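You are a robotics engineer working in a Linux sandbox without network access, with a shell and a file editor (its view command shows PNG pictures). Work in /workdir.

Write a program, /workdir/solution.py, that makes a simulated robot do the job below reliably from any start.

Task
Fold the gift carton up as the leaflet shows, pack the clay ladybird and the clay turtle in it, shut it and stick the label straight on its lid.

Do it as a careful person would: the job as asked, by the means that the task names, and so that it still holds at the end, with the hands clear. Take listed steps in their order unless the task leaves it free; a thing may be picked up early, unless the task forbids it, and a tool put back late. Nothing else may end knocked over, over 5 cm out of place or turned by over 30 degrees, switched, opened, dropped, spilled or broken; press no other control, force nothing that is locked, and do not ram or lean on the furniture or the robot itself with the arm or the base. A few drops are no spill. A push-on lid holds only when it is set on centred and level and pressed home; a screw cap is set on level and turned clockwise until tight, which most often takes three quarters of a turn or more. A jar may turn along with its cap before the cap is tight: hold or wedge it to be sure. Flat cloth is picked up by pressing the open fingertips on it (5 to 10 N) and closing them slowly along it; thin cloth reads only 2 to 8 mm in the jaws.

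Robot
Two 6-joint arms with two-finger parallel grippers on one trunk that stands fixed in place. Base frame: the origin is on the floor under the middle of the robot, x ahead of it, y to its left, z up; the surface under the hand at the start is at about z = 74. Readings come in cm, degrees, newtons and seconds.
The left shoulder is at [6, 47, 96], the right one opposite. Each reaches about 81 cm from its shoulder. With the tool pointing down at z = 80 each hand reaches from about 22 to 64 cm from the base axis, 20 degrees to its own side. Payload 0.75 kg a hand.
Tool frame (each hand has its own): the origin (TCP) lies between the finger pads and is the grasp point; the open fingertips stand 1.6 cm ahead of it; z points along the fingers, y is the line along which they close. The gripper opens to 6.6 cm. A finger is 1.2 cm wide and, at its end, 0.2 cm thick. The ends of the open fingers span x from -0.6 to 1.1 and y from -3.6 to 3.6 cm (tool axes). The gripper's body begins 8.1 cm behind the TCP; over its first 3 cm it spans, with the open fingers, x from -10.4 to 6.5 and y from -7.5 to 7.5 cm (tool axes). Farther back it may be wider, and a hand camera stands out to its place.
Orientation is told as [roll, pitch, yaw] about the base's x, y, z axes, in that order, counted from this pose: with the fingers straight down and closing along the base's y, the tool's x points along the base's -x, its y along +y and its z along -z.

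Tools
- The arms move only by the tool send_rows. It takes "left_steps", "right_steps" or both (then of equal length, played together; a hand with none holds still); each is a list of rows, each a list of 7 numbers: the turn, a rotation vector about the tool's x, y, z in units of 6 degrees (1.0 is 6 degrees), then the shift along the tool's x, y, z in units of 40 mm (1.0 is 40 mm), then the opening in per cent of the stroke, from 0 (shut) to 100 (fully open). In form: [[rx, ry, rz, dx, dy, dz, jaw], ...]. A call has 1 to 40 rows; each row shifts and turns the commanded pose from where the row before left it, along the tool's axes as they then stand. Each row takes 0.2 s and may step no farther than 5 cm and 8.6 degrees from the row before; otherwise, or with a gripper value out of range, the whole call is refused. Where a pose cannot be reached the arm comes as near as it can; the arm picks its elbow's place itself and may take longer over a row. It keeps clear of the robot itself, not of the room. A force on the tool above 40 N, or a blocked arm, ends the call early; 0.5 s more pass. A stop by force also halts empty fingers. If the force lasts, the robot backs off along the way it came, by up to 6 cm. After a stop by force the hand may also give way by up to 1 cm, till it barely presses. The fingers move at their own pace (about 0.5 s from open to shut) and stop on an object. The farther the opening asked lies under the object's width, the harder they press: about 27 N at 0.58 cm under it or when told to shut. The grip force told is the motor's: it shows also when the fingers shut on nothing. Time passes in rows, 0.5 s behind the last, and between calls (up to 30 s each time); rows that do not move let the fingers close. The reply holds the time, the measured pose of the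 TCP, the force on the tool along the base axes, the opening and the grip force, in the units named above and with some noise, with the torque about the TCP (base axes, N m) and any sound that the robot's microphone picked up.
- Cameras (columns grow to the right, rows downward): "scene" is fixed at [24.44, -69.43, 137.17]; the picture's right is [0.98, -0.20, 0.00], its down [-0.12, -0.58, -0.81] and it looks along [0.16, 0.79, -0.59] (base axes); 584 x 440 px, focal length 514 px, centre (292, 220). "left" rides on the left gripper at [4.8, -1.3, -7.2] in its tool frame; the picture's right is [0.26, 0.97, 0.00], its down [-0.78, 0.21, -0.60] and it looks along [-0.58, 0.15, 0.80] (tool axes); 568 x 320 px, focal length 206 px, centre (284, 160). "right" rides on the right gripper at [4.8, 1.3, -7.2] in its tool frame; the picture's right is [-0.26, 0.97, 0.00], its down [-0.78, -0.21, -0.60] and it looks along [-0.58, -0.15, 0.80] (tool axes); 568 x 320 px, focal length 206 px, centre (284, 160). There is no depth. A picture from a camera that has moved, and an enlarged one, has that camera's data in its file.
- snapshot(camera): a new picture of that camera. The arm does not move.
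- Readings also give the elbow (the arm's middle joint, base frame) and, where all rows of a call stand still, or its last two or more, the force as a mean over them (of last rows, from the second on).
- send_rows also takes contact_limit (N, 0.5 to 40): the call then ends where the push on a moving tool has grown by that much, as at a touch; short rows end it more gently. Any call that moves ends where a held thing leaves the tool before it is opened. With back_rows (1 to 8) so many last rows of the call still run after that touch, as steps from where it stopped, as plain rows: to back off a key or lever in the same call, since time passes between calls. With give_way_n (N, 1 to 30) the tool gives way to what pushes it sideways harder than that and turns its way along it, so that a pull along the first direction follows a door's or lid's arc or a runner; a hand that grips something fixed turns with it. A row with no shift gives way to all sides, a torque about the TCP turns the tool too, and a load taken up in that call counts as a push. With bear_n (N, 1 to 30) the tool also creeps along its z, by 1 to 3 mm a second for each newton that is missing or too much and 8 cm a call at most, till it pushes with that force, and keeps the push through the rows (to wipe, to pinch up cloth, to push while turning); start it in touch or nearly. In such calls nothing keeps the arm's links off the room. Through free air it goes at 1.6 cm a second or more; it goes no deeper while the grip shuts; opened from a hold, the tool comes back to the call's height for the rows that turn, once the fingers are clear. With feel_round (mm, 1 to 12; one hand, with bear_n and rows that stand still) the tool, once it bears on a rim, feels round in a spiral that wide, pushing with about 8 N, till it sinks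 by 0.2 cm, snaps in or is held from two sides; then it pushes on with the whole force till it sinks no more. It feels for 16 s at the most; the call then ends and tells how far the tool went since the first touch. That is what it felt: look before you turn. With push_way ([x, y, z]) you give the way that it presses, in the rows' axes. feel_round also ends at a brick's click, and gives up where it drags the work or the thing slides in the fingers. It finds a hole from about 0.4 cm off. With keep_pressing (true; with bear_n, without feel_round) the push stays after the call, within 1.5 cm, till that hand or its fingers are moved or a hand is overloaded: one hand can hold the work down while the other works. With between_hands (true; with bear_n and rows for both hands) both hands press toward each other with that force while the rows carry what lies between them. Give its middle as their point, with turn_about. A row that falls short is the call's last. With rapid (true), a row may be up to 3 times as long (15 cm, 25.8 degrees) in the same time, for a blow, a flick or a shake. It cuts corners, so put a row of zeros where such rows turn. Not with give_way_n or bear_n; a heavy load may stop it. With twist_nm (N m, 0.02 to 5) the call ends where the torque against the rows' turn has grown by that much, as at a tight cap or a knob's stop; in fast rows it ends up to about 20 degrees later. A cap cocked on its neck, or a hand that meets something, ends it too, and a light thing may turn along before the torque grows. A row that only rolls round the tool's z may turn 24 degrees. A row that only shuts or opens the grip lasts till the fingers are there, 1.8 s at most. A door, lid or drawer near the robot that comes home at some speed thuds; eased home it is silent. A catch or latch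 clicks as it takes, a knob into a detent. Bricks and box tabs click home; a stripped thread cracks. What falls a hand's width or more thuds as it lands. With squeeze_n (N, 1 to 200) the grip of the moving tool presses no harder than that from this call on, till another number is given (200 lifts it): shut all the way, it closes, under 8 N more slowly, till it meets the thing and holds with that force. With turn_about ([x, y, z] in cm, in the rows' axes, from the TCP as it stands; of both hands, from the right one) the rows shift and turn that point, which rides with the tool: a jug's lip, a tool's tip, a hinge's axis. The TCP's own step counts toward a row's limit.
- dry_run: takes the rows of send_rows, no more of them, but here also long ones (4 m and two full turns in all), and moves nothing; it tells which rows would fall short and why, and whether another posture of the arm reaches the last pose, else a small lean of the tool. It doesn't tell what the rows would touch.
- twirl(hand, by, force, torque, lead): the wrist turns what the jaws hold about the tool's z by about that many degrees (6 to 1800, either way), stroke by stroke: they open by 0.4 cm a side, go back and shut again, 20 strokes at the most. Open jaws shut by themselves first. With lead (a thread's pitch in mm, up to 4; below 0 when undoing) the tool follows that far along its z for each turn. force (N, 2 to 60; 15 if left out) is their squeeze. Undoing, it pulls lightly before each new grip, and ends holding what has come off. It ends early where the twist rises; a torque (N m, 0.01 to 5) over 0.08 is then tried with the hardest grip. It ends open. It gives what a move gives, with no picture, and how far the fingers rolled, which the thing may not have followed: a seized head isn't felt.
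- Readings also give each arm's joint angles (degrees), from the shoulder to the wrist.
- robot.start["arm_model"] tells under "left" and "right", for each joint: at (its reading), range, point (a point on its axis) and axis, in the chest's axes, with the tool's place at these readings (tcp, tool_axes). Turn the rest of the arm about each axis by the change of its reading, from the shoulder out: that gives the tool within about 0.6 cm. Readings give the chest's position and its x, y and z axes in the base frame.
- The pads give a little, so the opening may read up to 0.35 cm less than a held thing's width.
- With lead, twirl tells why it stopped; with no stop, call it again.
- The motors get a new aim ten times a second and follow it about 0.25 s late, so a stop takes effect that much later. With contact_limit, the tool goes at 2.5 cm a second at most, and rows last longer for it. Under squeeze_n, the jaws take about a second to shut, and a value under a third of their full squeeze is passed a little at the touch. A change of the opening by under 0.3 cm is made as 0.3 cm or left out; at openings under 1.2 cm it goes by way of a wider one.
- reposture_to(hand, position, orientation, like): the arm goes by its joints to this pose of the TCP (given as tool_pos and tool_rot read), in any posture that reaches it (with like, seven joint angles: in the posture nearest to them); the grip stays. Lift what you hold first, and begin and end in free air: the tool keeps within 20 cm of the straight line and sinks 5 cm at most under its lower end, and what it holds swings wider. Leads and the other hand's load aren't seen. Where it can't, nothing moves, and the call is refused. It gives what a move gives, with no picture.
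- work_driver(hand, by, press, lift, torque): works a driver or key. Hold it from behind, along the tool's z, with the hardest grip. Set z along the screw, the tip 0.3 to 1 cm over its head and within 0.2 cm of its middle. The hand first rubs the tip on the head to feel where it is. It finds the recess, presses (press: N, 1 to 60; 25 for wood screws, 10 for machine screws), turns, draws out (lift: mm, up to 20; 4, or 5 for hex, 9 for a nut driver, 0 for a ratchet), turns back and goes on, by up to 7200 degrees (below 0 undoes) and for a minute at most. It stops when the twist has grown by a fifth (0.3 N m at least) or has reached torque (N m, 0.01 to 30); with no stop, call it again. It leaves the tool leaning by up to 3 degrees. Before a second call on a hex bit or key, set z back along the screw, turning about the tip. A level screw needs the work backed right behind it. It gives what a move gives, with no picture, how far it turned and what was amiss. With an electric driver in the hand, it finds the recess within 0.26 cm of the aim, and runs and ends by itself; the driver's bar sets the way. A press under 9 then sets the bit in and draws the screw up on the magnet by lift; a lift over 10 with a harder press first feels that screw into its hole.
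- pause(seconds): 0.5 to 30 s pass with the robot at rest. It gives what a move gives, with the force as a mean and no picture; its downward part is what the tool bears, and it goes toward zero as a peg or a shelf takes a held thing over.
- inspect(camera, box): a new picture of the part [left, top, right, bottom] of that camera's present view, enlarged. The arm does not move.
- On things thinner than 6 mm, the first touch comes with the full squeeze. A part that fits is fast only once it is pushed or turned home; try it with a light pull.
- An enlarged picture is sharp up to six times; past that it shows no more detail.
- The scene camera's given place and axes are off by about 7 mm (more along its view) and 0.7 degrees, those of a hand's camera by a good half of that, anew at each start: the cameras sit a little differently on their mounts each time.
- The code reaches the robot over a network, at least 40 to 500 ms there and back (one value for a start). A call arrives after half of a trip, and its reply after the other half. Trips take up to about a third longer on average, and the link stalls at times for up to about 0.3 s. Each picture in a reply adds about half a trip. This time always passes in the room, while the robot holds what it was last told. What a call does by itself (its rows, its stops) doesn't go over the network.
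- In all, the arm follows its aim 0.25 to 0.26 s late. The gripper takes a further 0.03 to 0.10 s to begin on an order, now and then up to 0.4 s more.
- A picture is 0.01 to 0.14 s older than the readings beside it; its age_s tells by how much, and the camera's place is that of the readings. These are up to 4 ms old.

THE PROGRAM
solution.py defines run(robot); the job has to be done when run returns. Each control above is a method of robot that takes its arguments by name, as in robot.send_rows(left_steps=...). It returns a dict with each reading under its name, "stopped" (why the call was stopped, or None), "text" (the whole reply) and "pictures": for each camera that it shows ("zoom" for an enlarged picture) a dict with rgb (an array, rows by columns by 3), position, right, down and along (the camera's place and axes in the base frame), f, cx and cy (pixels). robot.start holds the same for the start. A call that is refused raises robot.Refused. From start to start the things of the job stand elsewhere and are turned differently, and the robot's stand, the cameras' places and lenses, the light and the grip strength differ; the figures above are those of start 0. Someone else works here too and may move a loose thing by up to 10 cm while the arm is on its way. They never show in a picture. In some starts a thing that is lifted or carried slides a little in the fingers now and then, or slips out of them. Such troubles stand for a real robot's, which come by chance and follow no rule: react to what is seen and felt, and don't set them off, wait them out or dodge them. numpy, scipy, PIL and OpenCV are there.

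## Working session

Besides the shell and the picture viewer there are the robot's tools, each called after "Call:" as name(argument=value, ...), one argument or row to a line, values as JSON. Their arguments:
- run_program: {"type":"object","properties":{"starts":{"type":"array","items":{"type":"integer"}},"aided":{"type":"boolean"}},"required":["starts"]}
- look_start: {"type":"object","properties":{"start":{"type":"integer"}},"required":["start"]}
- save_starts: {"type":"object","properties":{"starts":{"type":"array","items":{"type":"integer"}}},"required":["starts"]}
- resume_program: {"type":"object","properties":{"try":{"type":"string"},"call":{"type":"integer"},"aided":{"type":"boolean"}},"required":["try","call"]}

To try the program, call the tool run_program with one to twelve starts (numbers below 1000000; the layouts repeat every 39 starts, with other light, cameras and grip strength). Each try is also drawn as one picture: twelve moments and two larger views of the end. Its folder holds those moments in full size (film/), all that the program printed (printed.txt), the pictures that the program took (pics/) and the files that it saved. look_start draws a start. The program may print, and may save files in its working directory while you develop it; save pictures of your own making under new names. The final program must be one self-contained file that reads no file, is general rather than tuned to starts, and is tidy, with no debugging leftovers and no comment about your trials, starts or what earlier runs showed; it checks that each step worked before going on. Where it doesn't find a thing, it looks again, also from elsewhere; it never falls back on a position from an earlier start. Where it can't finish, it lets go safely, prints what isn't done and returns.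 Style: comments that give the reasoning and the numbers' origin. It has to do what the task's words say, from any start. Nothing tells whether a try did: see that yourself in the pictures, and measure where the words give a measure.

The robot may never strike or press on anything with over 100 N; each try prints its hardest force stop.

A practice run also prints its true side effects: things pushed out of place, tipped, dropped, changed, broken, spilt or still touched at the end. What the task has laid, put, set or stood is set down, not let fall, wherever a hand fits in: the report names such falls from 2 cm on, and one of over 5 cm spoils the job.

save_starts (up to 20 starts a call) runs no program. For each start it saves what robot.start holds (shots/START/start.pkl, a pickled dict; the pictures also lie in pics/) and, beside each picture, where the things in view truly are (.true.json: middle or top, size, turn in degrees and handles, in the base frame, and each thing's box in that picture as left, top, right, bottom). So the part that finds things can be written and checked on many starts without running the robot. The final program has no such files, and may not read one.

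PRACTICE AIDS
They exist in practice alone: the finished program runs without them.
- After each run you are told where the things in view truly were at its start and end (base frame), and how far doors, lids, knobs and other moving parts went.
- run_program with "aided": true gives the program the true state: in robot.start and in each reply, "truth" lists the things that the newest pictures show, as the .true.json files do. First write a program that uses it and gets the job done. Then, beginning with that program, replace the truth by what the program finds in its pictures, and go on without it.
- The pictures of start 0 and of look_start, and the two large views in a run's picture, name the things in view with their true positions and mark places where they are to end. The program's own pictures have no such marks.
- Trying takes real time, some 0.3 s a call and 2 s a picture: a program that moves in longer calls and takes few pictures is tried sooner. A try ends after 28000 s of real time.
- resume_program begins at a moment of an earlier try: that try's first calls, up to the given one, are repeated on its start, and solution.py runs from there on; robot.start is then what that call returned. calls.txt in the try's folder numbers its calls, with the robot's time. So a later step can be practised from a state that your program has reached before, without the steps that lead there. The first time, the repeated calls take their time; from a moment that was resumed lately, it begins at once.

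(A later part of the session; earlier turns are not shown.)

```bash
cd /workdir/src; cat fold.py
```

```text
# ---------------------------------------------------------------------------------------------
# Leaflet, step 2: front and back wall
#
# A crease springs back by about 22 degrees and a good quarter of the fold. So each is folded far
# past the angle at which it is to stand.
# ---------------------------------------------------------------------------------------------

WALLS = ["front", "back"]


def wall_grip(carton, wall, gap=0.0, out=0.0):
    """The right hand takes the back wall and the left the front wall, from the side and clear of the flaps."""
    s, slant, high, wide, camera = (-1, 36, 4.3, 6.1, 1) if wall == "back" else (1, 34, 4.6, 6.3, -1)
    flat = PANELS[wall].out
    up = carton.place(wall)[0] @ flat
    back = cos(slant) * vec(0, s, 0) + sin(slant) * up
    return carton.frame.pose(carton.spot(wall, flat[0] * (4.9 + high), s * wide) + out * back, tool(back, camera * up), gap)


def floor_holder(bench, z=0.4, push=(0, 0, 0)):
    """The left hand's shut fingertips on the floor, turned to keep its body off the stand and the rising lid."""
    frame, arm = bench.carton.frame, bench.hands.arms["left"]
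    middle = frame.point((1.5, 1, 0))
    lean = np.interp(np.linalg.norm((middle - arm.shoulder)[:2]), (40, 62), (8, 28))
    return frame.pose((1.5, 1, z), aim(arm.heading_to(middle), lean, 35), 0, push)


def at_ear_edge(carton, angle, push=0.0, out=0.0, lift=0.0, x=7.8):
    """The right hand's lower fingertip at the cut edge of the right back ear, pushing along the ear and lifting it."""
    point = carton.folded({"right back ear": angle}).spot("right back ear", x, -12.6 - out, 0.03)
    return finger(carton.frame, point, aim(72, 60, 90), STROKE, -UP, rot_x(-angle) @ vec(0, push, lift))


def get_under_ear(bench):
    """Flat card offers no grip, but a fingertip that pushes on its cut edge with 7 N can lift it by friction.
    Once the ear keeps 5 degrees of that, the next push goes in underneath."""
    hands, edge = bench.hands, partial(at_ear_edge, bench.carton)

    def is_past(goal):
        return (hands.pose("right").p - goal.p) @ bench.carton.frame.R[:, 1] > 1.2

    for _ in range(4):
        hands.move({"right": [edge(0, out=0.6), edge(0, lift=-1), edge(0, 7, lift=-2)],
                    "left": [hands.goal("left")] * 2 + [floor_holder(bench, push=(0, -3, -24))]}, speed=2)
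        if is_past(edge(0)):
            return
        boost = 0.0
        for angle in (14, 28, 42, 44, 44):
            goal = edge(angle, 7, lift=min(angle / 10, 2))
            hands.move({"right": Pose(goal.p + boost * UP, goal.R, goal.gap, goal.push)}, speed=2, hold=1)
            behind = goal.p[2] - hands.pose("right").p[2]
            if is_past(goal) or angle > 40 and behind < 0.2:
                break
            boost += 0.7 * behind
        hands.move({"right": [edge(35, 2), edge(30, out=0.8), edge(10, out=0.8)],
                    "left": floor_holder(bench, push=-24 * UP)}, speed=3)
    raise Upset("the finger did not get under the ear")


def pry_up_back_wall(bench):
    """Under its bent ear the right hand's lower finger wedges the wall up, and rolls into a grip on it."""
    hands, carton = bench.hands, bench.carton.folded({"back": 0})
    frame, edge, holder = carton.frame, partial(at_ear_edge, carton), partial(floor_holder, bench)
    raised = carton.folded({"back": 62, "right back ear": 0})
    flat = aim(72, 62, 90)
    roll = turn_of(flat.T @ frame.R.T @ wall_grip(raised, "back").R)

    def wedge(angle):
        late = np.interp(angle, (20, 62), (0, 1))
        point = carton.folded({"back": angle}).spot("back", 9.8 - 0.6 * late, -7.3 + 0.8 * late, 0.05 - 0.003 * angle)
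        lift, push = 0.2 * min(angle, 20), 8 * max(0, 1 - angle / 20)
        return finger(frame, point, flat @ rot_vec(np.interp(angle, (15, 62), (0, 1)) * roll), STROKE,
                      (sin(angle), 0, -cos(angle)), (-lift * sin(angle), push, lift * cos(angle)))

    hands.swing({"right": edge(0, out=1).shifted(8 * UP), "left": holder(5)}, cocked=["right"])
    bench.glance("right")
    bench.carton = carton
    hands.settle({"right": edge(0, out=1).shifted(1.5 * UP), "left": holder(1.5)}, within=0.15)
    hands.move({"left": [holder(), holder(push=-24 * UP)]}, speed=3)
    get_under_ear(bench)
    hands.move({"right": [wedge(0).shifted(frame.R @ vec(-0.3, -1.6, 0)), wedge(0)],
                "left": [hands.goal("left"), holder(push=(0, -4, -24))]}, speed=3)
    for angles in ((5, 10, 15, 20), (30, 40, 50, 62)):
        hands.move({"right": [wedge(angle) for angle in angles], "left": holder(push=-24 * UP)}, speed=3)
    hands.move({"right": wall_grip(raised, "back")}, speed=2, hold=2)
    require(hands.pose("right").gap > ONE_CARD, "the jaws missed the back wall")
    bench.carton = raised
    hands.move({"left": [holder(), holder(8), holder(10).shifted(vec(-2, 6, 0))]})


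def take_back_wall(bench):
    """A wall that already stands part way is simply taken from the side."""
    hands, grip = bench.hands, partial(wall_grip, bench.carton, "back")
    hands.swing({"right": grip(STROKE, 7).shifted(8 * UP)}, cocked=["right"])
    hands.move({"right": [grip(STROKE, 4).shifted(2 * UP), grip(STROKE)]}, speed=5)
    hands.move({"right": grip()}, speed=2, hold=2)
    require(hands.pose("right").gap > ONE_CARD, "the jaws missed the back wall")


def overfold_walls(bench):
    """In the air, each hand rolls its wall to the crease's stop (135 degrees; the grips give by 15 more)."""
    hands, start, place = bench.hands, bench.carton, bench.place
    front = max(start.angles["front"] - 5, 0)

    def stage(back, front, tilt, lift, yaw, x=39.0, y=place.y):
        """39 cm out, the hands' bodies clear the robot's stand. The lid hangs back a little."""
        return Carton(Frame(x, y, yaw, tilt, lift), {"back": back, "front": front, "lid": -3})

    hands.swing({"left": place.pose((0, 20, 25), aim(-70, 35), STROKE)})
    # First out from under the stand's overhang, then up, and round so that the front wall faces the left hand.
    clear = start.frame.yaw, max(start.frame.x, 33), min(start.frame.y, 15)
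    hands.arms["right"].rest = wall_grip(stage(62, 0, 0, 0.5, *clear), "back")
    now = [34, front, 8, 12, -18, 39, min(place.y, 10.5)]
    stages = stage(start.angles["back"], 0, 0, 1, *clear), stage(46, 0, -15, 5, *clear), stage(34, 0, -6, 11, *clear)
    droop = 1.8 * UP  # of the front wall, while the blank hangs from one crease
    hands.move({"right": [wall_grip(carton, "back") for carton in stages] + [wall_grip(stage(*now), "back").shifted(droop)]},
               speed=4, hold=2)
    require(hands.pose("right").gap > ONE_CARD, "the blank slipped out")
    hands.swing({"left": wall_grip(stage(*now), "front", STROKE, 8)}, cocked=["left"])
    hands.move({"left": wall_grip(stage(*now), "front", STROKE)}, speed=5)
    require(hands.jaws("left", 0) > ONE_CARD, "the jaws missed the front wall")
    hands.arms["left"].rest = wall_grip(stage(0, 70, 0, 0, 0, place.x), "front")

    def both_to(*goals):
        stages = []
        for goal in goals:
            goal = [*goal, *now[len(goal):]]
            stages += [stage(*numbers) for numbers in np.linspace(now, goal, 7)[1:]]
            now[:] = goal
        hands.move({"left": [wall_grip(carton, "front") for carton in stages],
                    "right": [wall_grip(carton, "back") for carton in stages]}, speed=4)
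        require(min(hands.pose(hand).gap for hand in HANDS) > ONE_CARD, "a wall slipped out")

    # The card takes its set over some seconds.
    both_to((34, 80, 0, 12, -13), (34, 150, -4, 12, -5))
    hands.call("pause", seconds=10)
    both_to((34, 75, -4, 12, -5), (90, 72, 15, 9, 0), (150, 68, 55, 7, 0, 39, place.y))
    hands.call("pause", seconds=10)
    both_to((82, 84, 0, 6, 0), (78, 82, 0, 5, 0, place.x, place.y), (78, 82, 0, 0))
    bench.carton = stage(*now)
    for arm in hands.arms.values():
        arm.rest = None
    bench.back_off()


def fold_walls(bench):
    carton = bench.survey(WALLS)
    x, y, yaw = carton.frame.numbers[:3]
    if not (27 < x < 41 and -7 < y < 17 and abs(yaw) < 8):
        drag(bench, 0.4, bench.place)
    if carton.angles["back"] < 25:
        pry_up_back_wall(bench)
    else:
        take_back_wall(bench)
    overfold_walls(bench)
    angles = bench.survey(WALLS).angles
    require(min(angles[wall] for wall in WALLS) > 62, "a wall does not stand")


# ---------------------------------------------------------------------------------------------
# Step 3: the ears
# ---------------------------------------------------------------------------------------------

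def fold_ear(bench, hand, wall):
    """One finger sweeps the ear round; the other comes behind the wall, and they pinch the two nearly flat."""
    hands, carton = bench.hands, bench.carton
    s, d, ear = SIDE[hand], PANELS[wall].out[0], f"{hand} {wall} ear"

    def at(angle, gap=0.0, off=-0.2, out=0.0):
        point = carton.folded({ear: angle}).spot(ear, d * 7.2, s * 11, off) + out * vec(0, 0.55 * s, 0.9)
        # Rolled at first, so that the tip and not the finger's flank meets the leaning ear, and turned off the stand.
        roll, turn = np.interp(angle, (30, 90), (25, 0)), np.interp(angle, (0, 55), (10 * (d < 0), 0))
        return finger(carton.frame, point, aim(-(90 + turn) * s, 55, d * s * roll), gap, (-d, 0, 0))

    def pinch(gap, y, off=-0.15):
        return finger(carton.frame, carton.spot(wall, d * 7.2, s * y, off), aim(-90 * s, 55), gap, (d, 0, 0))

    hands.swing({hand: at(0, off=-2.3, out=5).shifted(3 * UP)}, cocked=[hand])
    hands.settle({hand: at(0, off=-2.3, out=3)})
    hands.move({hand: [at(0, off=-2.3), at(30, off=-0.5), at(55, 0.5, 0), at(75, 3, 0), at(90, 5.5)]}, speed=5)
    hands.move({hand: [at(110, 5.5), at(130, 5), pinch(2.8, 5.8), pinch(0.9, 5.6)]}, speed=3.5)
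    bench.fold({ear: 98 if crease_flat(bench, hand) else 20})
    # The wall is let go after the ear, and slowly: its crease's friction then keeps it 6 degrees more upright.
    hands.move({hand: [pinch(3.1, 5.8, 0), pinch(3.3, 7.3, 0.2)]}, speed=4)
    hands.move({hand: [pinch(4, 7.4, -0.3), pinch(4.9, 7.5, -1.1), at(95, 5, -0.4), at(95, 5, -0.4, 6)]}, speed=5)


def crease_flat(bench, hand):
    """Pinches a fold for some seconds; tells whether the jaws had both of its sides."""
    doubled = bench.hands.jaws(hand, 0, squeeze=15) > 0.42
    bench.hands.call("pause", seconds=3)
    return doubled


def fold_ears(bench, hand):
    def is_in(wall):
        return bench.carton.angles[f"{hand} {wall} ear"] > 90

    bench.survey(WALLS)
    if astray(bench):
        drag(bench, 0.4, bench.place, WALLS)
    bench.press_floor(OTHER[hand], 0, 1.5 * SIDE[hand])
    bench.glance(hand)
    for wall in 2 * WALLS:
        if not is_in(wall):
            fold_ear(bench, hand, wall)
    bench.back_off()
    require(all(map(is_in, WALLS)), "an ear is not in")


# ---------------------------------------------------------------------------------------------
# Steps 4 and 5: the side walls
#
# A side's rim only gets over the ears, and its tab into the slot, while front and back wall stand
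# within 9 degrees of upright. The front wall does by itself; the back wall, with the lid, is held.
# ---------------------------------------------------------------------------------------------

def ear_grip(carton, gap=0.0, out=0.0, push=0.0):
    """The left hand on its back ear: pushing that down sets the wall upright. The lean clears the lid."""
    lean = carton.angles["back"] - 53
    return carton.frame.pose(carton.spot("left back ear", 7.6, 10.9) + out * UP,
                             tool((-sin(lean), 0, cos(lean)), (-1, 0, 0)), gap, -push * UP)


def flap(carton, hand, angle, curl):
    """The side flap raised and curled over; of its two upper creases the rim's gives first."""
    rim = min(max(curl - 10, curl / 2), 82)
    return carton.folded({hand + " outer": angle, hand + " rim": rim, hand + " inner": curl - rim})


def under_flap(carton, hand, angle, curl, lean, r, off):
    s = SIDE[hand]
    return finger(carton.frame, flap(carton, hand, angle, curl).spot(hand + " inner", -2.4, s * r, off),
                  rot_y(angle / 8 - 12) @ aim(-82 * s, lean, 90 * s), 4, (0, s, 0))


def raise_flap(bench, hand):
    """With a finger under it, the flap goes up to 85 degrees; it then stays at about 37."""
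    up = (30, 15, 50, 18.6, -0.3), (60, 15, 48, 18.4, -0.2), (85, 15, 46, 18.4, -0.2)
    away = (60, 0, 45, 18.4, -0.2), (40, 0, 48, 18.8, -0.5), (40, 0, 48, 23, -0.5), (45, 0, 45, 25, 0)
    bench.hands.move({hand: [under_flap(bench.carton, hand, *numbers) for numbers in up]}, speed=5)
    bench.hands.move({hand: [under_flap(bench.carton, hand, *numbers) for numbers in away]})
    bench.fold({hand + " outer": 37})


def steep(hand, lean):
    return rot_y(-13) @ aim(-90 * SIDE[hand], lean, -90 * SIDE[hand])


def side_clamp(carton, hand, gap=0.0, z=1.7, push=0.0, lean=2.0):
    """Low on the double wall: pinched higher up, the tab digs into the floor short of its slot."""
    R = steep(hand, lean)
    return carton.frame.pose(vec(-0.5, 7.97 * SIDE[hand], 1.7) + (1.7 - z) * R[:, 2], R, gap, -push * UP)


def roll_side(bench, hand):
    """One finger pushes the flap up and rolls it over the ears, the other backs the wall; they end in a pinch."""
    hands, carton, s = bench.hands, bench.carton, SIDE[hand]

    def at(angle, curl, r, gap, lean, off=-0.25):
        return finger(carton.frame, flap(carton, hand, angle, curl).spot(hand + " inner", -0.8, s * r, off),
                      steep(hand, lean), gap, (0, -s, 0))

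    def pinch(gap, z, lean):
        return finger(carton.frame, (-0.5, s * 8.55, z), steep(hand, lean), gap, (0, s, 0))

    hands.swing({hand: at(40, 0, 24, 0, 18, 0)})
    hands.move({hand: [at(35, 0, 22.5, 0, 18, -2), at(37, 0, 20, 0, 18, -2), at(50, 10, 19.3, 0, 18, -1.2),
                       at(70, 14, 19, 0, 18, -0.5), at(92, 20, 19, 0, 18), at(92, 45, 19, 2, 18),
                       at(90, 70, 19, 5, 15), at(90, 90, 19.2, 6.3, 12)]}, speed=5)
    bench.fold({hand + " outer": 50, hand + " rim": 37, hand + " inner": 65})
    hands.move({hand: [pinch(5.2, 4, 10), pinch(4.5, 2.9, 8), pinch(3.2, 2, 4), pinch(2.4, 1.1, 2), pinch(1.5, 1.2, 5)]}, speed=4)
    require(0.6 < hands.jaws(hand, 0) < 1.4, f"the {hand} side did not roll over")


def press_rim(bench, hand):
    def on(z, push=0.0):
        s = SIDE[hand]
        return bench.carton.frame.pose((-1.5, 7.8 * s, z), rot_y(-13) @ aim(-90 * s, 4, -65 * s), 0, -push * UP)

    bench.hands.settle({hand: on(8.5)}, within=0.15)
    bench.hands.move({hand: [on(6.4), on(6.3, 20), on(6.3, 20), on(6.3, 20), on(6.4), on(9)]}, speed=3)


def latch_side(bench, hand):
    """As the jaws ease, the fresh crease's spring sets the tab into its slot; a press on the rim clicks it home."""
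    hands, carton = bench.hands, bench.carton
    hands.move({hand: side_clamp(carton, hand, z=1.5)})
    hands.jaws(hand, 0, squeeze=3)
    hands.move({hand: side_clamp(carton, hand, z=0.6)}, speed=2)
    hands.jaws(hand, 2)
    hands.move({hand: [side_clamp(carton, hand, 4, z=4), side_clamp(carton, hand, 4, z=8.6)]})
    press_rim(bench, hand)


def force_side(bench, hand):
    """For a side that has sprung open, and whose creases are slack by now. One hand's jaws straddle the outer wall's
    top, set it upright and bear on the rim; the other hand's fingertips push the inner wall to its slot."""
    hands, carton, s, other = bench.hands, bench.carton, SIDE[hand], OTHER[hand]
    outer = hand + " outer"

    def fork(angle, gap=4.0, r=13.4, off=0.0, push=(0, 0, 0)):
        point = carton.folded({outer: angle}).spot(outer, -1, s * r, -0.25 - off)
        return finger(carton.frame, point, aim(-85 * s, 50, 90 * s), gap, (0, s, 0), push)

    def inside(y, push=0.0):
        return Pose(carton.frame.point((-1, s * y, 1.5)), hands.goal(other).R, 0, s * push * carton.frame.R[:, 1])

    start = min(carton.angles[outer], 80)
    bench.press_floor(other, -1, 1.2 * s, reach=7.3 * s)
    hands.swing({hand: fork(start, off=2).shifted(vec(0, 3 * s, 6))})
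    hands.settle({hand: fork(start, off=1.5)}, within=0.15)
    hands.move({hand: [fork(start), fork((start + 90) / 2), fork(90), fork(90, 1.8), fork(90, 1, push=-8 * UP)]}, speed=3)
    hands.move({other: [hands.goal(other).opened(0), inside(2), inside(7.4), inside(7.4, 6)],
                hand: [hands.goal(hand)] * 3 + [fork(90, 1, push=(0, -4 * s, -7))]}, speed=3, hold=2)
    hands.move({other: inside(7.4, 4), hand: fork(90, 1, push=(0, -3 * s, -22))}, speed=3, hold=4)
    hands.move({hand: [fork(90, 1), fork(90, 3, off=1)], other: [inside(7.4), inside(2)]}, speed=4)


def hold_by_ear(bench):
    """The left hand holds the carton for the right flap. Tipped back, it lets a finger get under the flap."""
    hands, carton = bench.hands, bench.carton
    hands.swing({"left": ear_grip(carton, STROKE, 7)})
    bench.glance("left")
    bench.take_hold("left", partial(ear_grip, carton))
    tipped = carton.moved(*carton.frame.numbers[:3], 16).folded({"left back ear": 85, "back": 70})
    # The push adds some 3 degrees; past 90, the flap would rub on the lid and fold at the wrong crease.
    carton = bench.fold({"left back ear": 85, "back": 84})
    held, under = [ear_grip(carton), ear_grip(carton, push=9)], partial(under_flap, carton, "right")
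    if carton.angles["right outer"] > 25:
        return hands.move({"left": held}, speed=4)
    hands.swing({"right": under(0, 0, 52, 22.5, 6)})
    hands.move({"left": ear_grip(tipped), "right": under(0, 0, 52, 22.5, 0.5)}, speed=4)
    hands.move({"right": under(0, 0, 52, 19, 0.5)}, speed=4)
    hands.move({"left": held, "right": under(10, 10, 52, 18.8, -1)}, speed=4)
    require(hands.pose("left").gap > ONE_CARD, "the carton slipped out")
    raise_flap(bench, "right")


def hold_by_side(bench):
    """The right hand holds the carton for the left flap, and lifts it to let a finger get under that."""
    hands, carton = bench.hands, bench.carton
    clamp, under = partial(side_clamp, carton, "right"), partial(under_flap, carton, "left")
    hands.swing({"right": clamp(STROKE, 11)})
    bench.glance("left")
    bench.take_hold("right", lambda gap, out: clamp(gap, 1.7 + 1.3 * out), 0.5)
    if carton.angles["left outer"] > 25:
        return hands.move({"right": clamp(push=10)})
    lifted = carton.moved(*carton.frame.numbers[:3], 0, 4.5)
    hands.swing({"left": under(0, 0, 52, 23, 7)})
    hands.move({"right": side_clamp(lifted, "right", lean=4), "left": under(0, 0, 52, 23, 2.2)}, speed=5)
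    hands.move({"left": under(0, 0, 52, 19, 2.2)}, speed=4)
    hands.move({"right": [clamp(), clamp(push=10)], "left": under(15, 10, 52, 18.8, -1)}, speed=4)
    require(hands.pose("right").gap > 0.5, "the carton slipped out")
    raise_flap(bench, "left")


def fold_side(bench, hand):
    hands, outer, rim, inner = bench.hands, hand + " outer", hand + " rim", hand + " inner"

    def look():
        loose = WALLS * (hand == "right") + [outer] + [inner] * (bench.carton.angles[rim] > 0)
        bench.survey(loose)
        return (drag(bench, 0.4, bench.place, loose) if astray(bench) else bench.carton).angles

    clicks = hands.clicks
    if look()[inner] < 40:
        (hold_by_ear if hand == "right" else hold_by_side)(bench)
        roll_side(bench, hand)
        latch_side(bench, hand)
    else:
        force_side(bench, hand)
    if hands.clicks > clicks:
        bench.fold(dict.fromkeys(WALLS + [outer, rim, inner, hand + " front ear", hand + " back ear"], 90))
    bench.back_off()
    # A side that is not latched falls back to 50 degrees.
    require(look()[outer] > 75, f"the {hand} side's tab did not click home")
    bench.fold(dict.fromkeys(WALLS + [outer, rim, inner], 90))
```

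```bash
cd /workdir/src; cat core.py
```

```text
import re
from contextlib import suppress
from functools import partial

import cv2
import numpy as np
from scipy import ndimage
from scipy.optimize import least_squares
from scipy.spatial.transform import Rotation

# Lengths are in cm and angles in degrees throughout.
HANDS = ("left", "right")
SIDE = {"left": 1.0, "right": -1.0}
OTHER = {"left": "right", "right": "left"}


class Failed(Exception):
    """A step did not work and there is no safe way to go on with it."""


class Upset(Exception):
    """A move was stopped or a thing left the fingers; the step is worth another try after a fresh look."""


def vec(*numbers):
    return np.array(numbers, float)


def unit(v):
    return v / np.linalg.norm(v)


def cos(angle):
    return np.cos(np.radians(angle))


def sin(angle):
    return np.sin(np.radians(angle))


def atan2(y, x):
    return np.degrees(np.arctan2(y, x))


def acos(value):
    return np.degrees(np.arccos(np.clip(value, -1, 1)))


def rot_x(a):
    return np.array([[1, 0, 0], [0, cos(a), -sin(a)], [0, sin(a), cos(a)]])


def rot_y(a):
    return np.array([[cos(a), 0, sin(a)], [0, 1, 0], [-sin(a), 0, cos(a)]])


def rot_z(a):
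    return np.array([[cos(a), -sin(a), 0], [sin(a), cos(a), 0], [0, 0, 1]])


def rot_vec(v):
    return Rotation.from_rotvec(v, degrees=True).as_matrix()


def turn_of(R):
    return Rotation.from_matrix(R).as_rotvec(degrees=True)


UP = vec(0, 0, 1)

# ---------------------------------------------------------------------------------------------
# The arms
# ---------------------------------------------------------------------------------------------

FINGERS_DOWN = np.diag([-1.0, 1.0, -1.0])
# Link lengths as robot.start["arm_model"] gives them.
UPPER_ARM = vec(5.955, 0, 30.0)
FOREARM = 30.0
WRIST_TO_TCP = 19.97
# The middle of the fingers' 1 cm wide end in the tool frame. All poses below are poses of this point.
TIP = vec(0.3, 0, 1.6)
# The joints' ranges, less what their commands may lead by.
LOWEST, HIGHEST = vec(-170, -100, 15, -168, -102, -170), vec(170, 68.5, 174, 168, 123, 170)
STROKE = 6.6
ROW_TIME = 0.2
# How far each joint stays behind its command through friction, as its readings show in free air; at shoulder
# and elbow it grows with each cm of the lever that the arm's weight has, and so does their sag.
DEAD_BAND = vec(0.11, 0.14, 0.20, 0.18, 0.18, 0.20)
DEAD_BAND_PER_CM = vec(0, 0.017, 0.007, 0, 0, 0)
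SAG_PER_CM = vec(0, 0.028, 0.014, 0, 0, 0)
# The joints' stiffness in N m per radian. The waist and the rolling joints are by far the softest, so a plain
# command into a thing makes the fingers skid sideways; a push is therefore worked out joint by joint.
STIFFNESS = vec(43, 265, 227, 10, 37, 10)


def aim(heading, lean, roll=0.0):
    """Fingers leaning from straight down towards a heading; at roll 0 the jaws close level."""
    return rot_z(heading) @ rot_y(-lean) @ rot_z(roll) @ FINGERS_DOWN


class Pose:
    """Where the fingertips are, how the tool is turned, how far the jaws are open, and the push (N) they give."""

    def __init__(self, p, R, gap=0.0, push=(0, 0, 0)):
        self.p, self.R, self.gap, self.push = np.array(p, float), R, gap, np.array(push, float)

    def shifted(self, by):
        return Pose(self.p + by, self.R, self.gap)

    def opened(self, gap):
        return Pose(self.p, self.R, gap)

    def towards(self, other, part):
        return Pose(self.p + part * (other.p - self.p), self.R @ rot_vec(part * turn_of(self.R.T @ other.R)),
                    self.gap + part * (other.gap - self.gap), self.push + part * (other.push - self.push))

    def least_rows_to(self, other):
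        """A row may go 5 cm and 8.6 degrees."""
        return 1 + int(max(np.linalg.norm(other.p - self.p) / 4.8, np.linalg.norm(turn_of(self.R.T @ other.R)) / 8.4))

    def rows_to(self, other, speed):
        """Rows for an even pace; a sideways newton winds the command up by about 1 cm and 2 degrees. The jaws are
        a row or two out of step with the arm, so they go slowly, or a single fingertip would leave its line."""
        push = np.linalg.norm((other.push - self.push) * vec(1, 1, 0.25))
        return int(np.ceil(max(np.linalg.norm(other.p - self.p) / (speed * ROW_TIME),
                               (np.linalg.norm(turn_of(self.R.T @ other.R)) + 2.5 * push) / 6.0,
                               abs(other.gap - self.gap) / 0.5, 1) - 0.05))


class Arm:
    """One arm: its kinematics, the errors of its readings, and the command that it was last given."""

    def __init__(self, name, start):
        self.name = name
        self.shoulder = vec(*start["chest position"]) + vec(*start["arm_model"][name]["point"][1])
        p, R = self.tcp_read(start)
        camera = Camera(start["pictures"][name])
        self.mount = R.T @ (camera.p - p), R.T @ camera.R
        # Joint zeros (6), shift and turn of the camera's mount (6), shift and turn of the shoulder (6).
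        self.errors = np.zeros(18)
        self.command = Pose(p, R, STROKE)
        self.joints = self.joints_read(start)
        self.gap = STROKE
        self.push = np.zeros(3)
        self.sense = np.zeros(6)
        # For each joint: how much of the usual friction and sag it has, and a steady miss; and their covariance.
        self.habits = np.tile(vec(1, 1, 0), (6, 1))
        self.doubts = np.tile(np.diag(vec(0.25, 0.3, 0.12) ** 2), (6, 1, 1))
        self.lead = np.zeros(6)
        self.rest = None  # while the hand carries a thing: a pose in which that stands on the board
        self.balance = np.ones(3, np.float32)  # undoes the camera's colour cast

    def tcp_read(self, reply):
        turn = Rotation.from_euler("xyz", reply[self.name + "_tool_rot"], degrees=True).as_matrix()
        return vec(*reply[self.name + "_tool_pos"]), turn @ FINGERS_DOWN

    def joints_read(self, reply):
        """Taken from the pose, which is read more finely than the joints are."""
        return self.inverse(*self.tcp_read(reply), reply[self.name + "_joint angles"][5] < 0)

    def forward(self, q):
        upper = rot_z(q[0]) @ rot_y(q[1])
        fore = upper @ rot_y(q[2])
        R = fore @ rot_z(q[3]) @ rot_y(q[4]) @ rot_z(q[5])
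        return self.shoulder + upper @ UPPER_ARM + FOREARM * fore[:, 2] + WRIST_TO_TCP * R[:, 2], R

    def wind_up(self, q, push):
        """How far each joint must be commanded past its place for the fingertips to give this push."""
        upper = rot_z(q[0]) @ rot_y(q[1])
        fore = upper @ rot_y(q[2])
        elbow = self.shoulder + upper @ UPPER_ARM
        wrist = elbow + FOREARM * fore[:, 2]
        p, R = self.forward(q)
        axes = np.array([UP, upper[:, 1], upper[:, 1], fore[:, 2], (fore @ rot_z(q[3]))[:, 1], R[:, 2]])
        levers = (p + R @ TIP - np.array([self.shoulder, self.shoulder, elbow, wrist, wrist, wrist])) / 100
        return np.degrees(np.cross(axes, levers) @ push / STIFFNESS)

    def inverse(self, p, R, cocked):
        """The elbow-up posture. The wrist bends down as at the start, or is cocked up for a hand that lies flat."""
        wrist = p - WRIST_TO_TCP * R[:, 2] - self.shoulder
        far, upper, crank = np.linalg.norm(wrist), np.linalg.norm(UPPER_ARM), atan2(UPPER_ARM[0], UPPER_ARM[2])
        waist = atan2(wrist[1], wrist[0])
        shoulder = acos(wrist[2] / far) - acos((upper ** 2 + far ** 2 - FOREARM ** 2) / (2 * upper * far)) - crank
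        elbow = acos((far ** 2 - upper ** 2 - FOREARM ** 2) / (2 * upper * FOREARM)) + crank
        M = (rot_z(waist) @ rot_y(shoulder + elbow)).T @ R
        s = -1 if cocked else 1
        # A roll just past half a turn is counted on the side from which each hand comes to it in this job.
        seam = {"left": 154, "right": 195}[self.name]
        roll = (atan2(s * M[2, 1], -s * M[2, 0]) + seam) % 360 - seam
        return vec(waist, shoulder, elbow, atan2(s * M[1, 2], s * M[0, 2]), s * acos(M[2, 2]), roll)

    def tcp_true(self, q, errors=None):
        e = self.errors if errors is None else errors
        p, R = self.forward(q + e[:6])
        tilt = rot_vec(e[15:])
        return self.shoulder + tilt @ (p - self.shoulder) + e[12:15], tilt @ R

    def pose_at(self, q, gap, push=(0, 0, 0)):
        p, R = self.tcp_true(q)
        return Pose(p + R @ TIP, R, gap, push)

    def joints_for(self, pose, cocked=None):
        """The joint readings at which the fingertips truly have this pose; the wrist stays as it is unless told."""
        cocked = self.joints[4] < 0 if cocked is None else cocked
        tilt = rot_vec(self.errors[15:])
        p = self.shoulder + tilt.T @ (pose.p - pose.R @ TIP - self.errors[12:15] - self.shoulder)
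        return self.inverse(p, tilt.T @ pose.R, cocked) - self.errors[:6]

    def way_along(self, poses):
        """A roll that runs out of its range waits at its end rather than jump to the other one."""
        joints = np.degrees(np.unwrap(np.radians([self.joints, *map(self.joints_for, poses)]), axis=0))
        return [(q, pose.gap, pose.push) for q, pose in zip(joints[1:], poses)]

    def joints_of_picture(self, camera):
        R = camera.R @ self.mount[1].T
        return self.inverse(camera.p - R @ self.mount[0], R, self.joints[4] < 0)

    def camera_at(self, q, errors=None):
        e = self.errors if errors is None else errors
        p, R = self.tcp_true(q, e)
        return p + R @ (self.mount[0] + e[6:9]), R @ rot_vec(e[9:12]) @ self.mount[1]

    def heading_to(self, p):
        return atan2(p[1] - self.shoulder[1], p[0] - self.shoulder[0])

    def reaches(self, pose, cocked=None):
        """Within the joints' ranges, and clear of the stretched elbow and the straight wrist."""
        q = self.joints_for(pose, cocked)
        return np.all((LOWEST < q) & (q < HIGHEST)) and q[2] > 25 and abs(q[4]) > 10

    def parked(self, end):
        """Joints with the arm drawn up and the wrist nearly straight, its rolls half way to those of the end."""
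        rolls = (self.joints + end) / 2
        return vec(-30 * SIDE[self.name], -10, 115, rolls[3], 14 * np.sign(self.joints[4]), rolls[5])

    @property
    def goal(self):
        return self.pose_at(self.joints, self.gap, self.push)

    def lag_terms(self):
        """For each joint, what friction, sag and a steady miss would each ask to be added to its command."""
        q = self.joints
        fore, hand = FOREARM * sin(q[1] + q[2]), WRIST_TO_TCP * (rot_z(-q[0]) @ self.forward(q)[1])[0, 2]
        levers = vec(0, (rot_y(q[1]) @ UPPER_ARM)[0] + 0.7 * fore + 0.2 * hand, fore + 0.3 * hand, 0, 0, 0)
        return np.c_[(DEAD_BAND + DEAD_BAND_PER_CM * abs(levers)) * self.sense, -SAG_PER_CM * levers, np.ones(6)]

    def forget_place(self):
        """The steady miss belongs to a posture; after a long way it is as unknown as at first."""
        self.habits[:, 2] = self.doubts[:, 2, :] = self.doubts[:, :, 2] = 0
        self.doubts += np.diag(vec(0.04, 0.03, 0.15) ** 2)

    def learn(self, reply):
        """At rest in free air: a Kalman step on the habits, where a joint's rest scatters by 0.12 degrees."""
        misses = np.clip(self.joints - self.joints_read(reply), -1.5, 1.5)
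        for terms, needed, habit, doubt in zip(self.lag_terms(), self.lead + misses, self.habits, self.doubts):
            gain = doubt @ terms / (terms @ doubt @ terms + 0.12 ** 2)
            habit += gain * (needed - terms @ habit)
            doubt -= 0.8 * np.outer(gain, terms @ doubt)
        return misses

    def command_for(self, q, gap, push):
        """Takes the next goal. Each joint is led by its dead band in the sense that it moves, and held up."""
        q = np.clip(q, LOWEST, HIGHEST)
        self.sense = np.clip(self.sense + (q - self.joints) / 0.08, -1, 1)
        self.joints, self.gap, self.push = q, gap, push
        self.lead = (self.lag_terms() * self.habits).sum(1)
        return Pose(*self.forward(np.clip(q + self.lead + self.wind_up(q, push), LOWEST - 1, HIGHEST + 1)), gap)

    def row_to(self, command):
        last, self.command = self.command, command
        row = [*(turn_of(last.R.T @ command.R) / 6), *(last.R.T @ (command.p - last.p) / 4),
               np.clip(100 * command.gap / STROKE, 0, 100)]
        return [float(number) for number in row]

    def stay(self, reply):
        """Gives up the goal and takes the place where the arm is instead."""
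        self.joints, self.sense, self.push = self.joints_read(reply), np.zeros(6), np.zeros(3)


class Hands:
    """Moves both arms in true coordinates and takes pictures whose camera places are corrected."""

    def __init__(self, robot):
        self.robot = robot
        self.reply = robot.start
        self.arms = {name: Arm(name, robot.start) for name in HANDS}
        self.clicks = 0

    def pin_commands(self):
        """Rows count from the last command, which is only roughly known at the start and after a stop."""
        for hand, arm in self.arms.items():
            held_up = arm.joints_read(self.reply) + (arm.lag_terms() * arm.habits)[:, 1:].sum(1)
            try:
                self.reposture(hand, held_up)
            except self.robot.Refused:
                arm.command = Pose(*arm.forward(held_up), arm.gap)

    def call(self, control, **arguments):
        reply = getattr(self.robot, control)(**arguments)
        if "left_tool_pos" in reply:
            self.reply = reply
        self.clicks += reply["text"].count("click")
        return reply

    def goal(self, hand):
        return self.arms[hand].goal

    def pose(self, hand):
        arm = self.arms[hand]
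        return arm.pose_at(arm.joints_read(self.reply), self.reply[hand + "_finger_gap"])

    def lag(self, hand):
        """How far the fingertips are held off their goal: the arm is soft, so this is our sense of touch."""
        return self.pose(hand).p - self.goal(hand).p

    def play(self, ways, hold=0, **options):
        """Plays lists of (joints, gap, push) for the hands together; a hand with no list keeps its goal."""
        count = max(len(way) for way in ways.values()) + hold
        ways = {hand: ways.get(hand, [(arm.joints, arm.gap, arm.push)]) for hand, arm in self.arms.items()}
        done, restarts = 0, 0
        while done < count:
            rows, marks = {hand: [] for hand in HANDS}, []
            while done < count and len(marks) < 34:
                commands = {hand: self.arms[hand].command_for(*way[min(done, len(way) - 1)])
                            for hand, way in ways.items()}
                parts = max(self.arms[hand].command.least_rows_to(commands[hand]) for hand in HANDS)
                for left in range(parts, 0, -1):
                    marks.append(done)
                    for hand, arm in self.arms.items():
                        rows[hand].append(arm.row_to(arm.command.towards(commands[hand], 1 / left)))
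                done += 1
            reply = self.call("send_rows", left_steps=rows["left"], right_steps=rows["right"], **options)
            stop = reply["stopped"] or ("out of reach" if "out of reach" in reply["text"] else "")
            if not stop:
                continue
            self.pin_commands()
            # Card that slides between the closing jaws, as it should in a pinch, is also told as lost.
            lost = re.search(r"row (\d+) \((left|right) hand\): the held thing left", reply["text"])
            if lost and not self.arms[lost[2]].rest and restarts < 4:
                done, restarts = marks[min(int(lost[1]), len(marks)) - 1], restarts + 1
                continue
            for arm in self.arms.values():
                arm.stay(reply)
            raise Upset(stop)

    def move(self, paths, speed=8.0, **options):
        """Straight lines through the poses {hand: pose or list}; the hands pass their n-th poses together."""
        paths = {hand: path if isinstance(path, list) else [path] for hand, path in paths.items()}
        here = {hand: self.goal(hand) for hand in paths}
        lines = {hand: [] for hand in paths}
        for index in range(max(len(path) for path in paths.values())):
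            there = {hand: path[min(index, len(path) - 1)] for hand, path in paths.items()}
            count = max(here[hand].rows_to(there[hand], speed) for hand in paths)
            for hand in paths:
                lines[hand] += [here[hand].towards(there[hand], (k + 1) / count) for k in range(count)]
            here = there
        self.play({hand: self.arms[hand].way_along(line) for hand, line in lines.items()}, **options)

    def jaws(self, hand, gap, squeeze=200):
        """Opens or shuts one hand on the spot; returns the opening that it came to."""
        arm = self.arms[hand]
        arm.gap = arm.command.gap = gap
        self.call("send_rows", squeeze_n=squeeze, **{hand + "_steps": [arm.row_to(arm.command)] * 2})
        return self.reply[hand + "_finger_gap"]

    def turn_joints(self, ends, gaps, speed=20.0, **options):
        count = 1.0
        for hand, end in ends.items():
            arm = self.arms[hand]
            marks = [arm.forward(arm.joints + part * (end - arm.joints)) for part in np.linspace(0, 1, 13)]
            for (p, R), (next_p, next_R) in zip(marks, marks[1:]):
                count = max(count, 12 * np.linalg.norm(next_p - p) / (speed * ROW_TIME),
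                            12 * np.linalg.norm(turn_of(R.T @ next_R)) / 6.2)
        parts = np.linspace(0, 1, int(np.ceil(count)) + 1)[1:]
        ways = {}
        for hand, end in ends.items():
            q, gap = self.arms[hand].joints, self.arms[hand].gap
            ways[hand] = [(q + part * (end - q), gap + part * (gaps[hand] - gap), np.zeros(3)) for part in parts]
        self.play(ways, **options)

    def swing(self, poses, speed=20.0, cocked=()):
        """Through free air by the joints, so that a wrist never turns the short way into its end stop."""
        ends = {hand: self.arms[hand].joints_for(pose, hand in cocked) for hand, pose in poses.items()}
        gaps = {hand: pose.gap for hand, pose in poses.items()}
        # Rows cannot take a wrist through its straight posture; that is done high up, by a short reposture.
        flips = {hand: self.arms[hand].parked(end) for hand, end in ends.items()
                 if end[4] * self.arms[hand].joints[4] < 0}
        if flips:
            self.turn_joints(flips, gaps, speed)
        for hand, q in flips.items():
            self.arms[hand].joints = q * vec(1, 1, 1, 1, -1, 1)
            self.reposture(hand, self.arms[hand].joints)
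        self.turn_joints(ends, gaps, speed, hold=3)
        for hand in poses:
            self.arms[hand].forget_place()
            self.arms[hand].learn(self.reply)

    def reposture(self, hand, q):
        arm = self.arms[hand]
        p, R = arm.forward(q)
        mirror = -SIDE[hand]  # the left arm reads its waist and rolls the other way round
        like = [mirror * q[0], q[1], 0.0, q[2], mirror * q[3], q[4], mirror * q[5]]
        self.call("reposture_to", hand=hand, position=p.tolist(), like=[float(angle) for angle in like],
                  orientation=Rotation.from_matrix(R @ FINGERS_DOWN).as_euler("xyz", degrees=True).tolist())
        arm.command = Pose(p, R, arm.gap)

    def settle(self, poses, within=0.2):
        """A move in free air, then a nudge for each joint that misses, till the fingertips are on their goal."""
        self.move(poses, hold=2)
        for _ in range(3):
            off = [hand for hand in poses if np.linalg.norm(self.lag(hand)) > within]
            if not off:
                return
            for hand in off:
                arm = self.arms[hand]
                misses = arm.learn(self.reply)
                arm.sense = np.where(abs(misses) > 0.08, np.sign(misses), arm.sense)
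            self.move({hand: self.goal(hand) for hand in off}, hold=1)

    def look(self, name, box=None):
        if box is None:
            camera = Camera(self.call("snapshot", camera=name)["pictures"][name])
        else:
            camera = Camera(self.call("inspect", camera=name, box=[int(b) for b in box])["pictures"]["zoom"])
        if name in self.arms:
            arm = self.arms[name]
            camera.joints = arm.joints_of_picture(camera)
            camera.p, camera.R = arm.camera_at(camera.joints)
            camera.rgb = camera.rgb * arm.balance
            camera.hidden = camera.mask(finger_hulls(self.pose(name)))
        return camera
```

```bash
cd /workdir/src; cat bench.py carton.py
```

```text
# ---------------------------------------------------------------------------------------------
# What all steps share
# ---------------------------------------------------------------------------------------------

STAND_FACE, STAND_TOP = 18.0, 83.3  # the robot's own stand, which overhangs the board
ONE_CARD = 0.1  # the jaws read 0.2 to 0.3 cm on one card, 0.9 on a double wall and 0 on nothing


def tool(back, camera):
    """The tool's axes, from the direction in which the wrist lies and the side that the camera is on."""
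    z = -unit(vec(*back))
    x = unit(vec(*camera) - z * (z @ vec(*camera)))
    return np.stack([x, np.cross(z, x), z], 1)


def finger(frame, point, R, gap, side, push=(0, 0, 0)):
    """The pose that puts one fingertip, the one on the given side, at a point of the frame."""
    y = R[:, 1] * np.sign(R[:, 1] @ vec(*side))
    return frame.pose(vec(*point) - y * gap / 2, R, gap, push)


def require(condition, trouble):
    if not condition:
        raise Upset(trouble)


class Bench:
    """The hands, and what is known of the things on the board."""

    def __init__(self, robot):
        self.hands = Hands(robot)
        self.carton = None
        self.place = None  # where the carton is to be worked on
        self.animals = {}
        self.done = set()
        self.sight = None, None

    def lookout(self, hand):
        """High beside the carton, clear of the upright lid, with the box in view between the open fingers."""
        s, frame = SIDE[hand], self.carton.frame
        return Pose((np.clip(frame.x, 30, 40), np.clip(frame.y, -8, 16) + 18.4 * s, BOARD + 21.7), aim(-90 * s, 15), STROKE)

    def survey(self, loose=()):
        """Looks with both hands where the carton is and how the loose creases stand."""
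        hands = self.hands
        if self.sight[0] is not hands.reply:
            hands.swing({hand: self.lookout(hand) for hand in HANDS})
            sight = Sight([hands.look(hand) for hand in HANDS])
            self.sight = hands.reply, sight
        return self.match(self.sight[1], loose)

    def match(self, sight, loose=()):
        carton = sight.carton(self.carton, loose)
        require(sight.misfit(carton) < 0.2, "the carton does not look as it should")
        self.carton = carton
        return carton

    def glance(self, hand):
        """A last look before a hand takes hold: someone may have moved the carton meanwhile."""
        sight = Sight([self.hands.look(hand)])
        found = sight.placed(self.carton, 4.0)
        moved = np.linalg.norm(found.frame.origin - self.carton.frame.origin) > 1.5
        require(not (moved and sight.misfit(found) < 0.5 * sight.misfit(self.carton) - 0.02), "the carton was moved")

    def fold(self, angles):
        self.carton = self.carton.folded(angles)
        return self.carton

    def view_of(self, hand, point, height):
        """A picture from so high above a point, which shows just over the fingertips."""
        arm = self.hands.arms[hand]
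        for lean in range(-10, 41, 5):
            R = aim(arm.heading_to(point), lean)
            ray = R @ vec(-sin(16), 0, cos(16))
            pose = Pose(point + ray * height / ray[2] - R @ (arm.mount[0] - TIP), R, STROKE)
            if arm.reaches(pose, False) and arm.joints_for(pose, False)[2] > 50:
                break
        self.hands.swing({hand: pose})
        return self.hands.look(hand)

    def press_floor(self, hand, x, y, reach=None):
        """Holds the carton down with shut fingertips; the hand leans out as far as the arm's reach asks."""
        s, frame = SIDE[hand], self.carton.frame
        for lean in range(25, 50, 3):
            R = rot_y(-8) @ aim(-90 * s, lean, -90 * s)
            if self.hands.arms[hand].joints_for(frame.pose((x, reach or y, 0.4), R), False)[2] > 55:
                break
        self.hands.swing({hand: frame.pose(vec(x, y, 6.4) - 4 * R[:, 2], R)})
        self.hands.move({hand: [frame.pose((x, y, 1.5), R), frame.pose((x, y, 0.4), R),
                                frame.pose((x, y, 0.4), R, 0, -22 * UP)]}, speed=6)

    def take_hold(self, hand, pose_for, least=ONE_CARD):
        """Comes down over upright card and grips it; pose_for(gap, out) gives the poses."""
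        self.hands.settle({hand: pose_for(3, 5)})
        self.hands.move({hand: pose_for(3, 0)}, speed=5)
        require(self.hands.jaws(hand, 0) > least, "the jaws missed the card")

    def let_go(self, hand):
        """Sets down what it alone carries, and leaves in the plane of the open jaws, so that card slides out of them."""
        hands, arm = self.hands, self.hands.arms[hand]
        rest, arm.rest = arm.rest, None
        if rest and hands.pose(hand).gap > ONE_CARD and not hands.arms[OTHER[hand]].rest:
            hands.move({hand: [rest.shifted((arm.goal.p - rest.p) * UP), rest]}, speed=4)
        goal = arm.goal
        eased = goal.opened(STROKE * (hands.pose(hand).gap > ONE_CARD))
        out = eased.shifted(11 * unit(1.5 * (UP - goal.R[:, 1] * goal.R[2, 1]) - goal.R[:, 2]))
        hands.move({hand: [goal.opened(goal.gap), eased, out, out.shifted(vec(0, 4 * SIDE[hand], 4))]}, speed=7)

    def back_off(self):
        for hand in sorted(HANDS, key=lambda hand: self.hands.pose(hand).gap > ONE_CARD):
            if self.hands.goal(hand).p[2] < BOARD + 20.5:
                with suppress(Upset):
                    self.let_go(hand)
        self.sight = None, None

    def attempt(self, step, *arguments):
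        """Each step begins with a fresh look and leaves out what is done, so it can simply be tried again."""
        for _ in range(4):
            try:
                return step(self, *arguments)
            except (Upset, self.hands.robot.Refused) as upset:
                trouble = str(upset)
                self.back_off()
        raise Failed(trouble)


def upright(yaw, lean=18.0):
    """Jaws that close across this direction; at yaw 0 the lean keeps the camera off the upright lid."""
    return rot_z(yaw) @ rot_y(-lean) @ aim(-90, 0, -90)


def drag(bench, z, to, loose=()):
    """Slides the carton under two fingertips on its floor or its lid: they grip card better than the board does."""
    start, angles = bench.carton.frame, bench.carton.angles
    hand = "left" if start.y + to.y > 0 else "right"
    R = upright(0) if angles["back"] > 25 and angles["lid"] < 80 else aim(-50 * SIDE[hand], 25)

    def on(frame, up=0.0, push=0.0):
        return frame.pose(vec(0.8, 0, z) - up * R[:, 2], R, STROKE, -push * UP)

    bench.hands.swing({hand: on(start, 9)})
    bench.hands.move({hand: [on(start), on(start, 0, 8), on(to, 0, 8), on(to), on(to, 9)]}, speed=4)
    bench.carton = Carton(to, angles)
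    return bench.survey(loose)


def astray(bench):
    """Too near the stand, or too far from the working place; turned, the carton brings a wrist nearer the stand."""
    x, y, yaw = (bench.carton.frame.numbers - bench.place.numbers)[:3]
    return not (0.35 * abs(yaw) - 3 < x < 4 and abs(y) < 2.5)

# ---------------------------------------------------------------------------------------------
# The carton as stiff panels on creases
# ---------------------------------------------------------------------------------------------

class Panel:
    """A panel of the flat blank: the panel that carries it, its crease and its outline."""

    def __init__(self, parent, out, crease, corners):
        self.parent = parent
        self.out = vec(*out, 0)
        self.axis = np.cross(self.out, UP)
        self.pivot = crease * self.out + CARD / 2 * UP
        corners = np.array(corners, float)
        if cv2.contourArea(corners.astype(np.float32), oriented=True) < 0:
            corners = corners[::-1]
        self.corners = np.c_[corners, np.full(len(corners), CARD / 2)]
        self.solid = np.r_[self.corners - CARD / 2 * UP, self.corners + CARD / 2 * UP]


def make_panels():
    def about_x(half):
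        return half + [(x, -y) for x, y in half[::-1] if y]

    def about_y(half):
        return half + [(-x, y) for x, y in half[::-1]]

    ear = [(5.1, 8.0), (5.17, 12.05), (5.6, 12.48), (8.95, 12.48), (10.42, 10.05), (10.55, 8.0)]
    wing = [(10.95, 7.2), (11.2, 8.2), (11.55, 9.0), (12.05, 9.7), (12.85, 10.55), (15.0, 12.22), (17.9, 12.22),
            (19.7, 7.2)]
    panels = {
        "floor": Panel(None, (1, 0), 0, about_x([(-4.9, 8.3), (4.9, 8.3)])),
        "front": Panel("floor", (-1, 0), 4.9,
                       about_x([(-4.9, 8.1), (-10.7, 8.1), (-10.7, 1.08), (-9.96, 0.75), (-9.65, 0)])),
        "back": Panel("floor", (1, 0), 4.9, about_x([(4.9, 8.1), (10.8, 8.1)])),
        "lid": Panel("back", (1, 0), 10.8, about_x([(10.8, 7.3), (20.3, 7.3)])),
        "tuck": Panel("lid", (1, 0), 20.3,
                      about_x([(20.3, 6.8), (23.5, 6.8), (24.2, 6.65), (24.93, 6.15), (25.43, 5.4), (25.6, 4.7)]))}
    for side, s in SIDE.items():
        for name, parent, crease, corners in (
                ("front ear", "front", 8.0, [(-x, y) for x, y in ear]),
                ("back ear", "back", 8.0, ear),
                ("wing", "lid", 7.2, wing),
                ("outer", "floor", 8.3, about_y([(5.0, 8.3), (5.0, 14.2)])),
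                ("rim", side + " outer", 14.2, about_y([(4.58, 14.2), (4.56, 14.87)])),
                ("inner", side + " rim", 14.87, about_y([(4.56, 14.87), (4.25, 20.62), (1.05, 20.62), (0.8, 20.95)]))):
            panels[side + " " + name] = Panel(parent, (0, s), crease, [(x, s * y) for x, y in corners])
    return panels


PANELS = make_panels()


class Carton:
    """Where the carton stands and how far each crease is folded."""

    def __init__(self, frame, angles=None):
        self.frame = frame
        self.angles = {**dict.fromkeys(PANELS, 0.0), **(angles or {})}

    def folded(self, angles):
        return Carton(self.frame, {**self.angles, **angles})

    def place(self, name):
        """(R, t) that take a point of the flat blank to where its panel now holds it, in the carton's frame."""
        panel = PANELS[name]
        if panel.parent is None:
            return np.eye(3), np.zeros(3)
        R, t = self.place(panel.parent)
        fold = rot_vec(panel.axis * self.angles[name])
        return R @ fold, t + R @ (panel.pivot - fold @ panel.pivot)

    def spot(self, name, x, y, off=0.0):
        """A point of a panel, so far off its middle plane towards the carton's inside."""
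        R, t = self.place(name)
        return R @ vec(x, y, CARD / 2 + off) + t

    def moved(self, *place):
        return Carton(Frame(*place), self.angles)

    def solids(self):
        """All panels' corners in the carton's frame."""
        places = {name: self.place(name) for name in PANELS}
        return [PANELS[name].solid @ R.T + t for name, (R, t) in places.items()]
```

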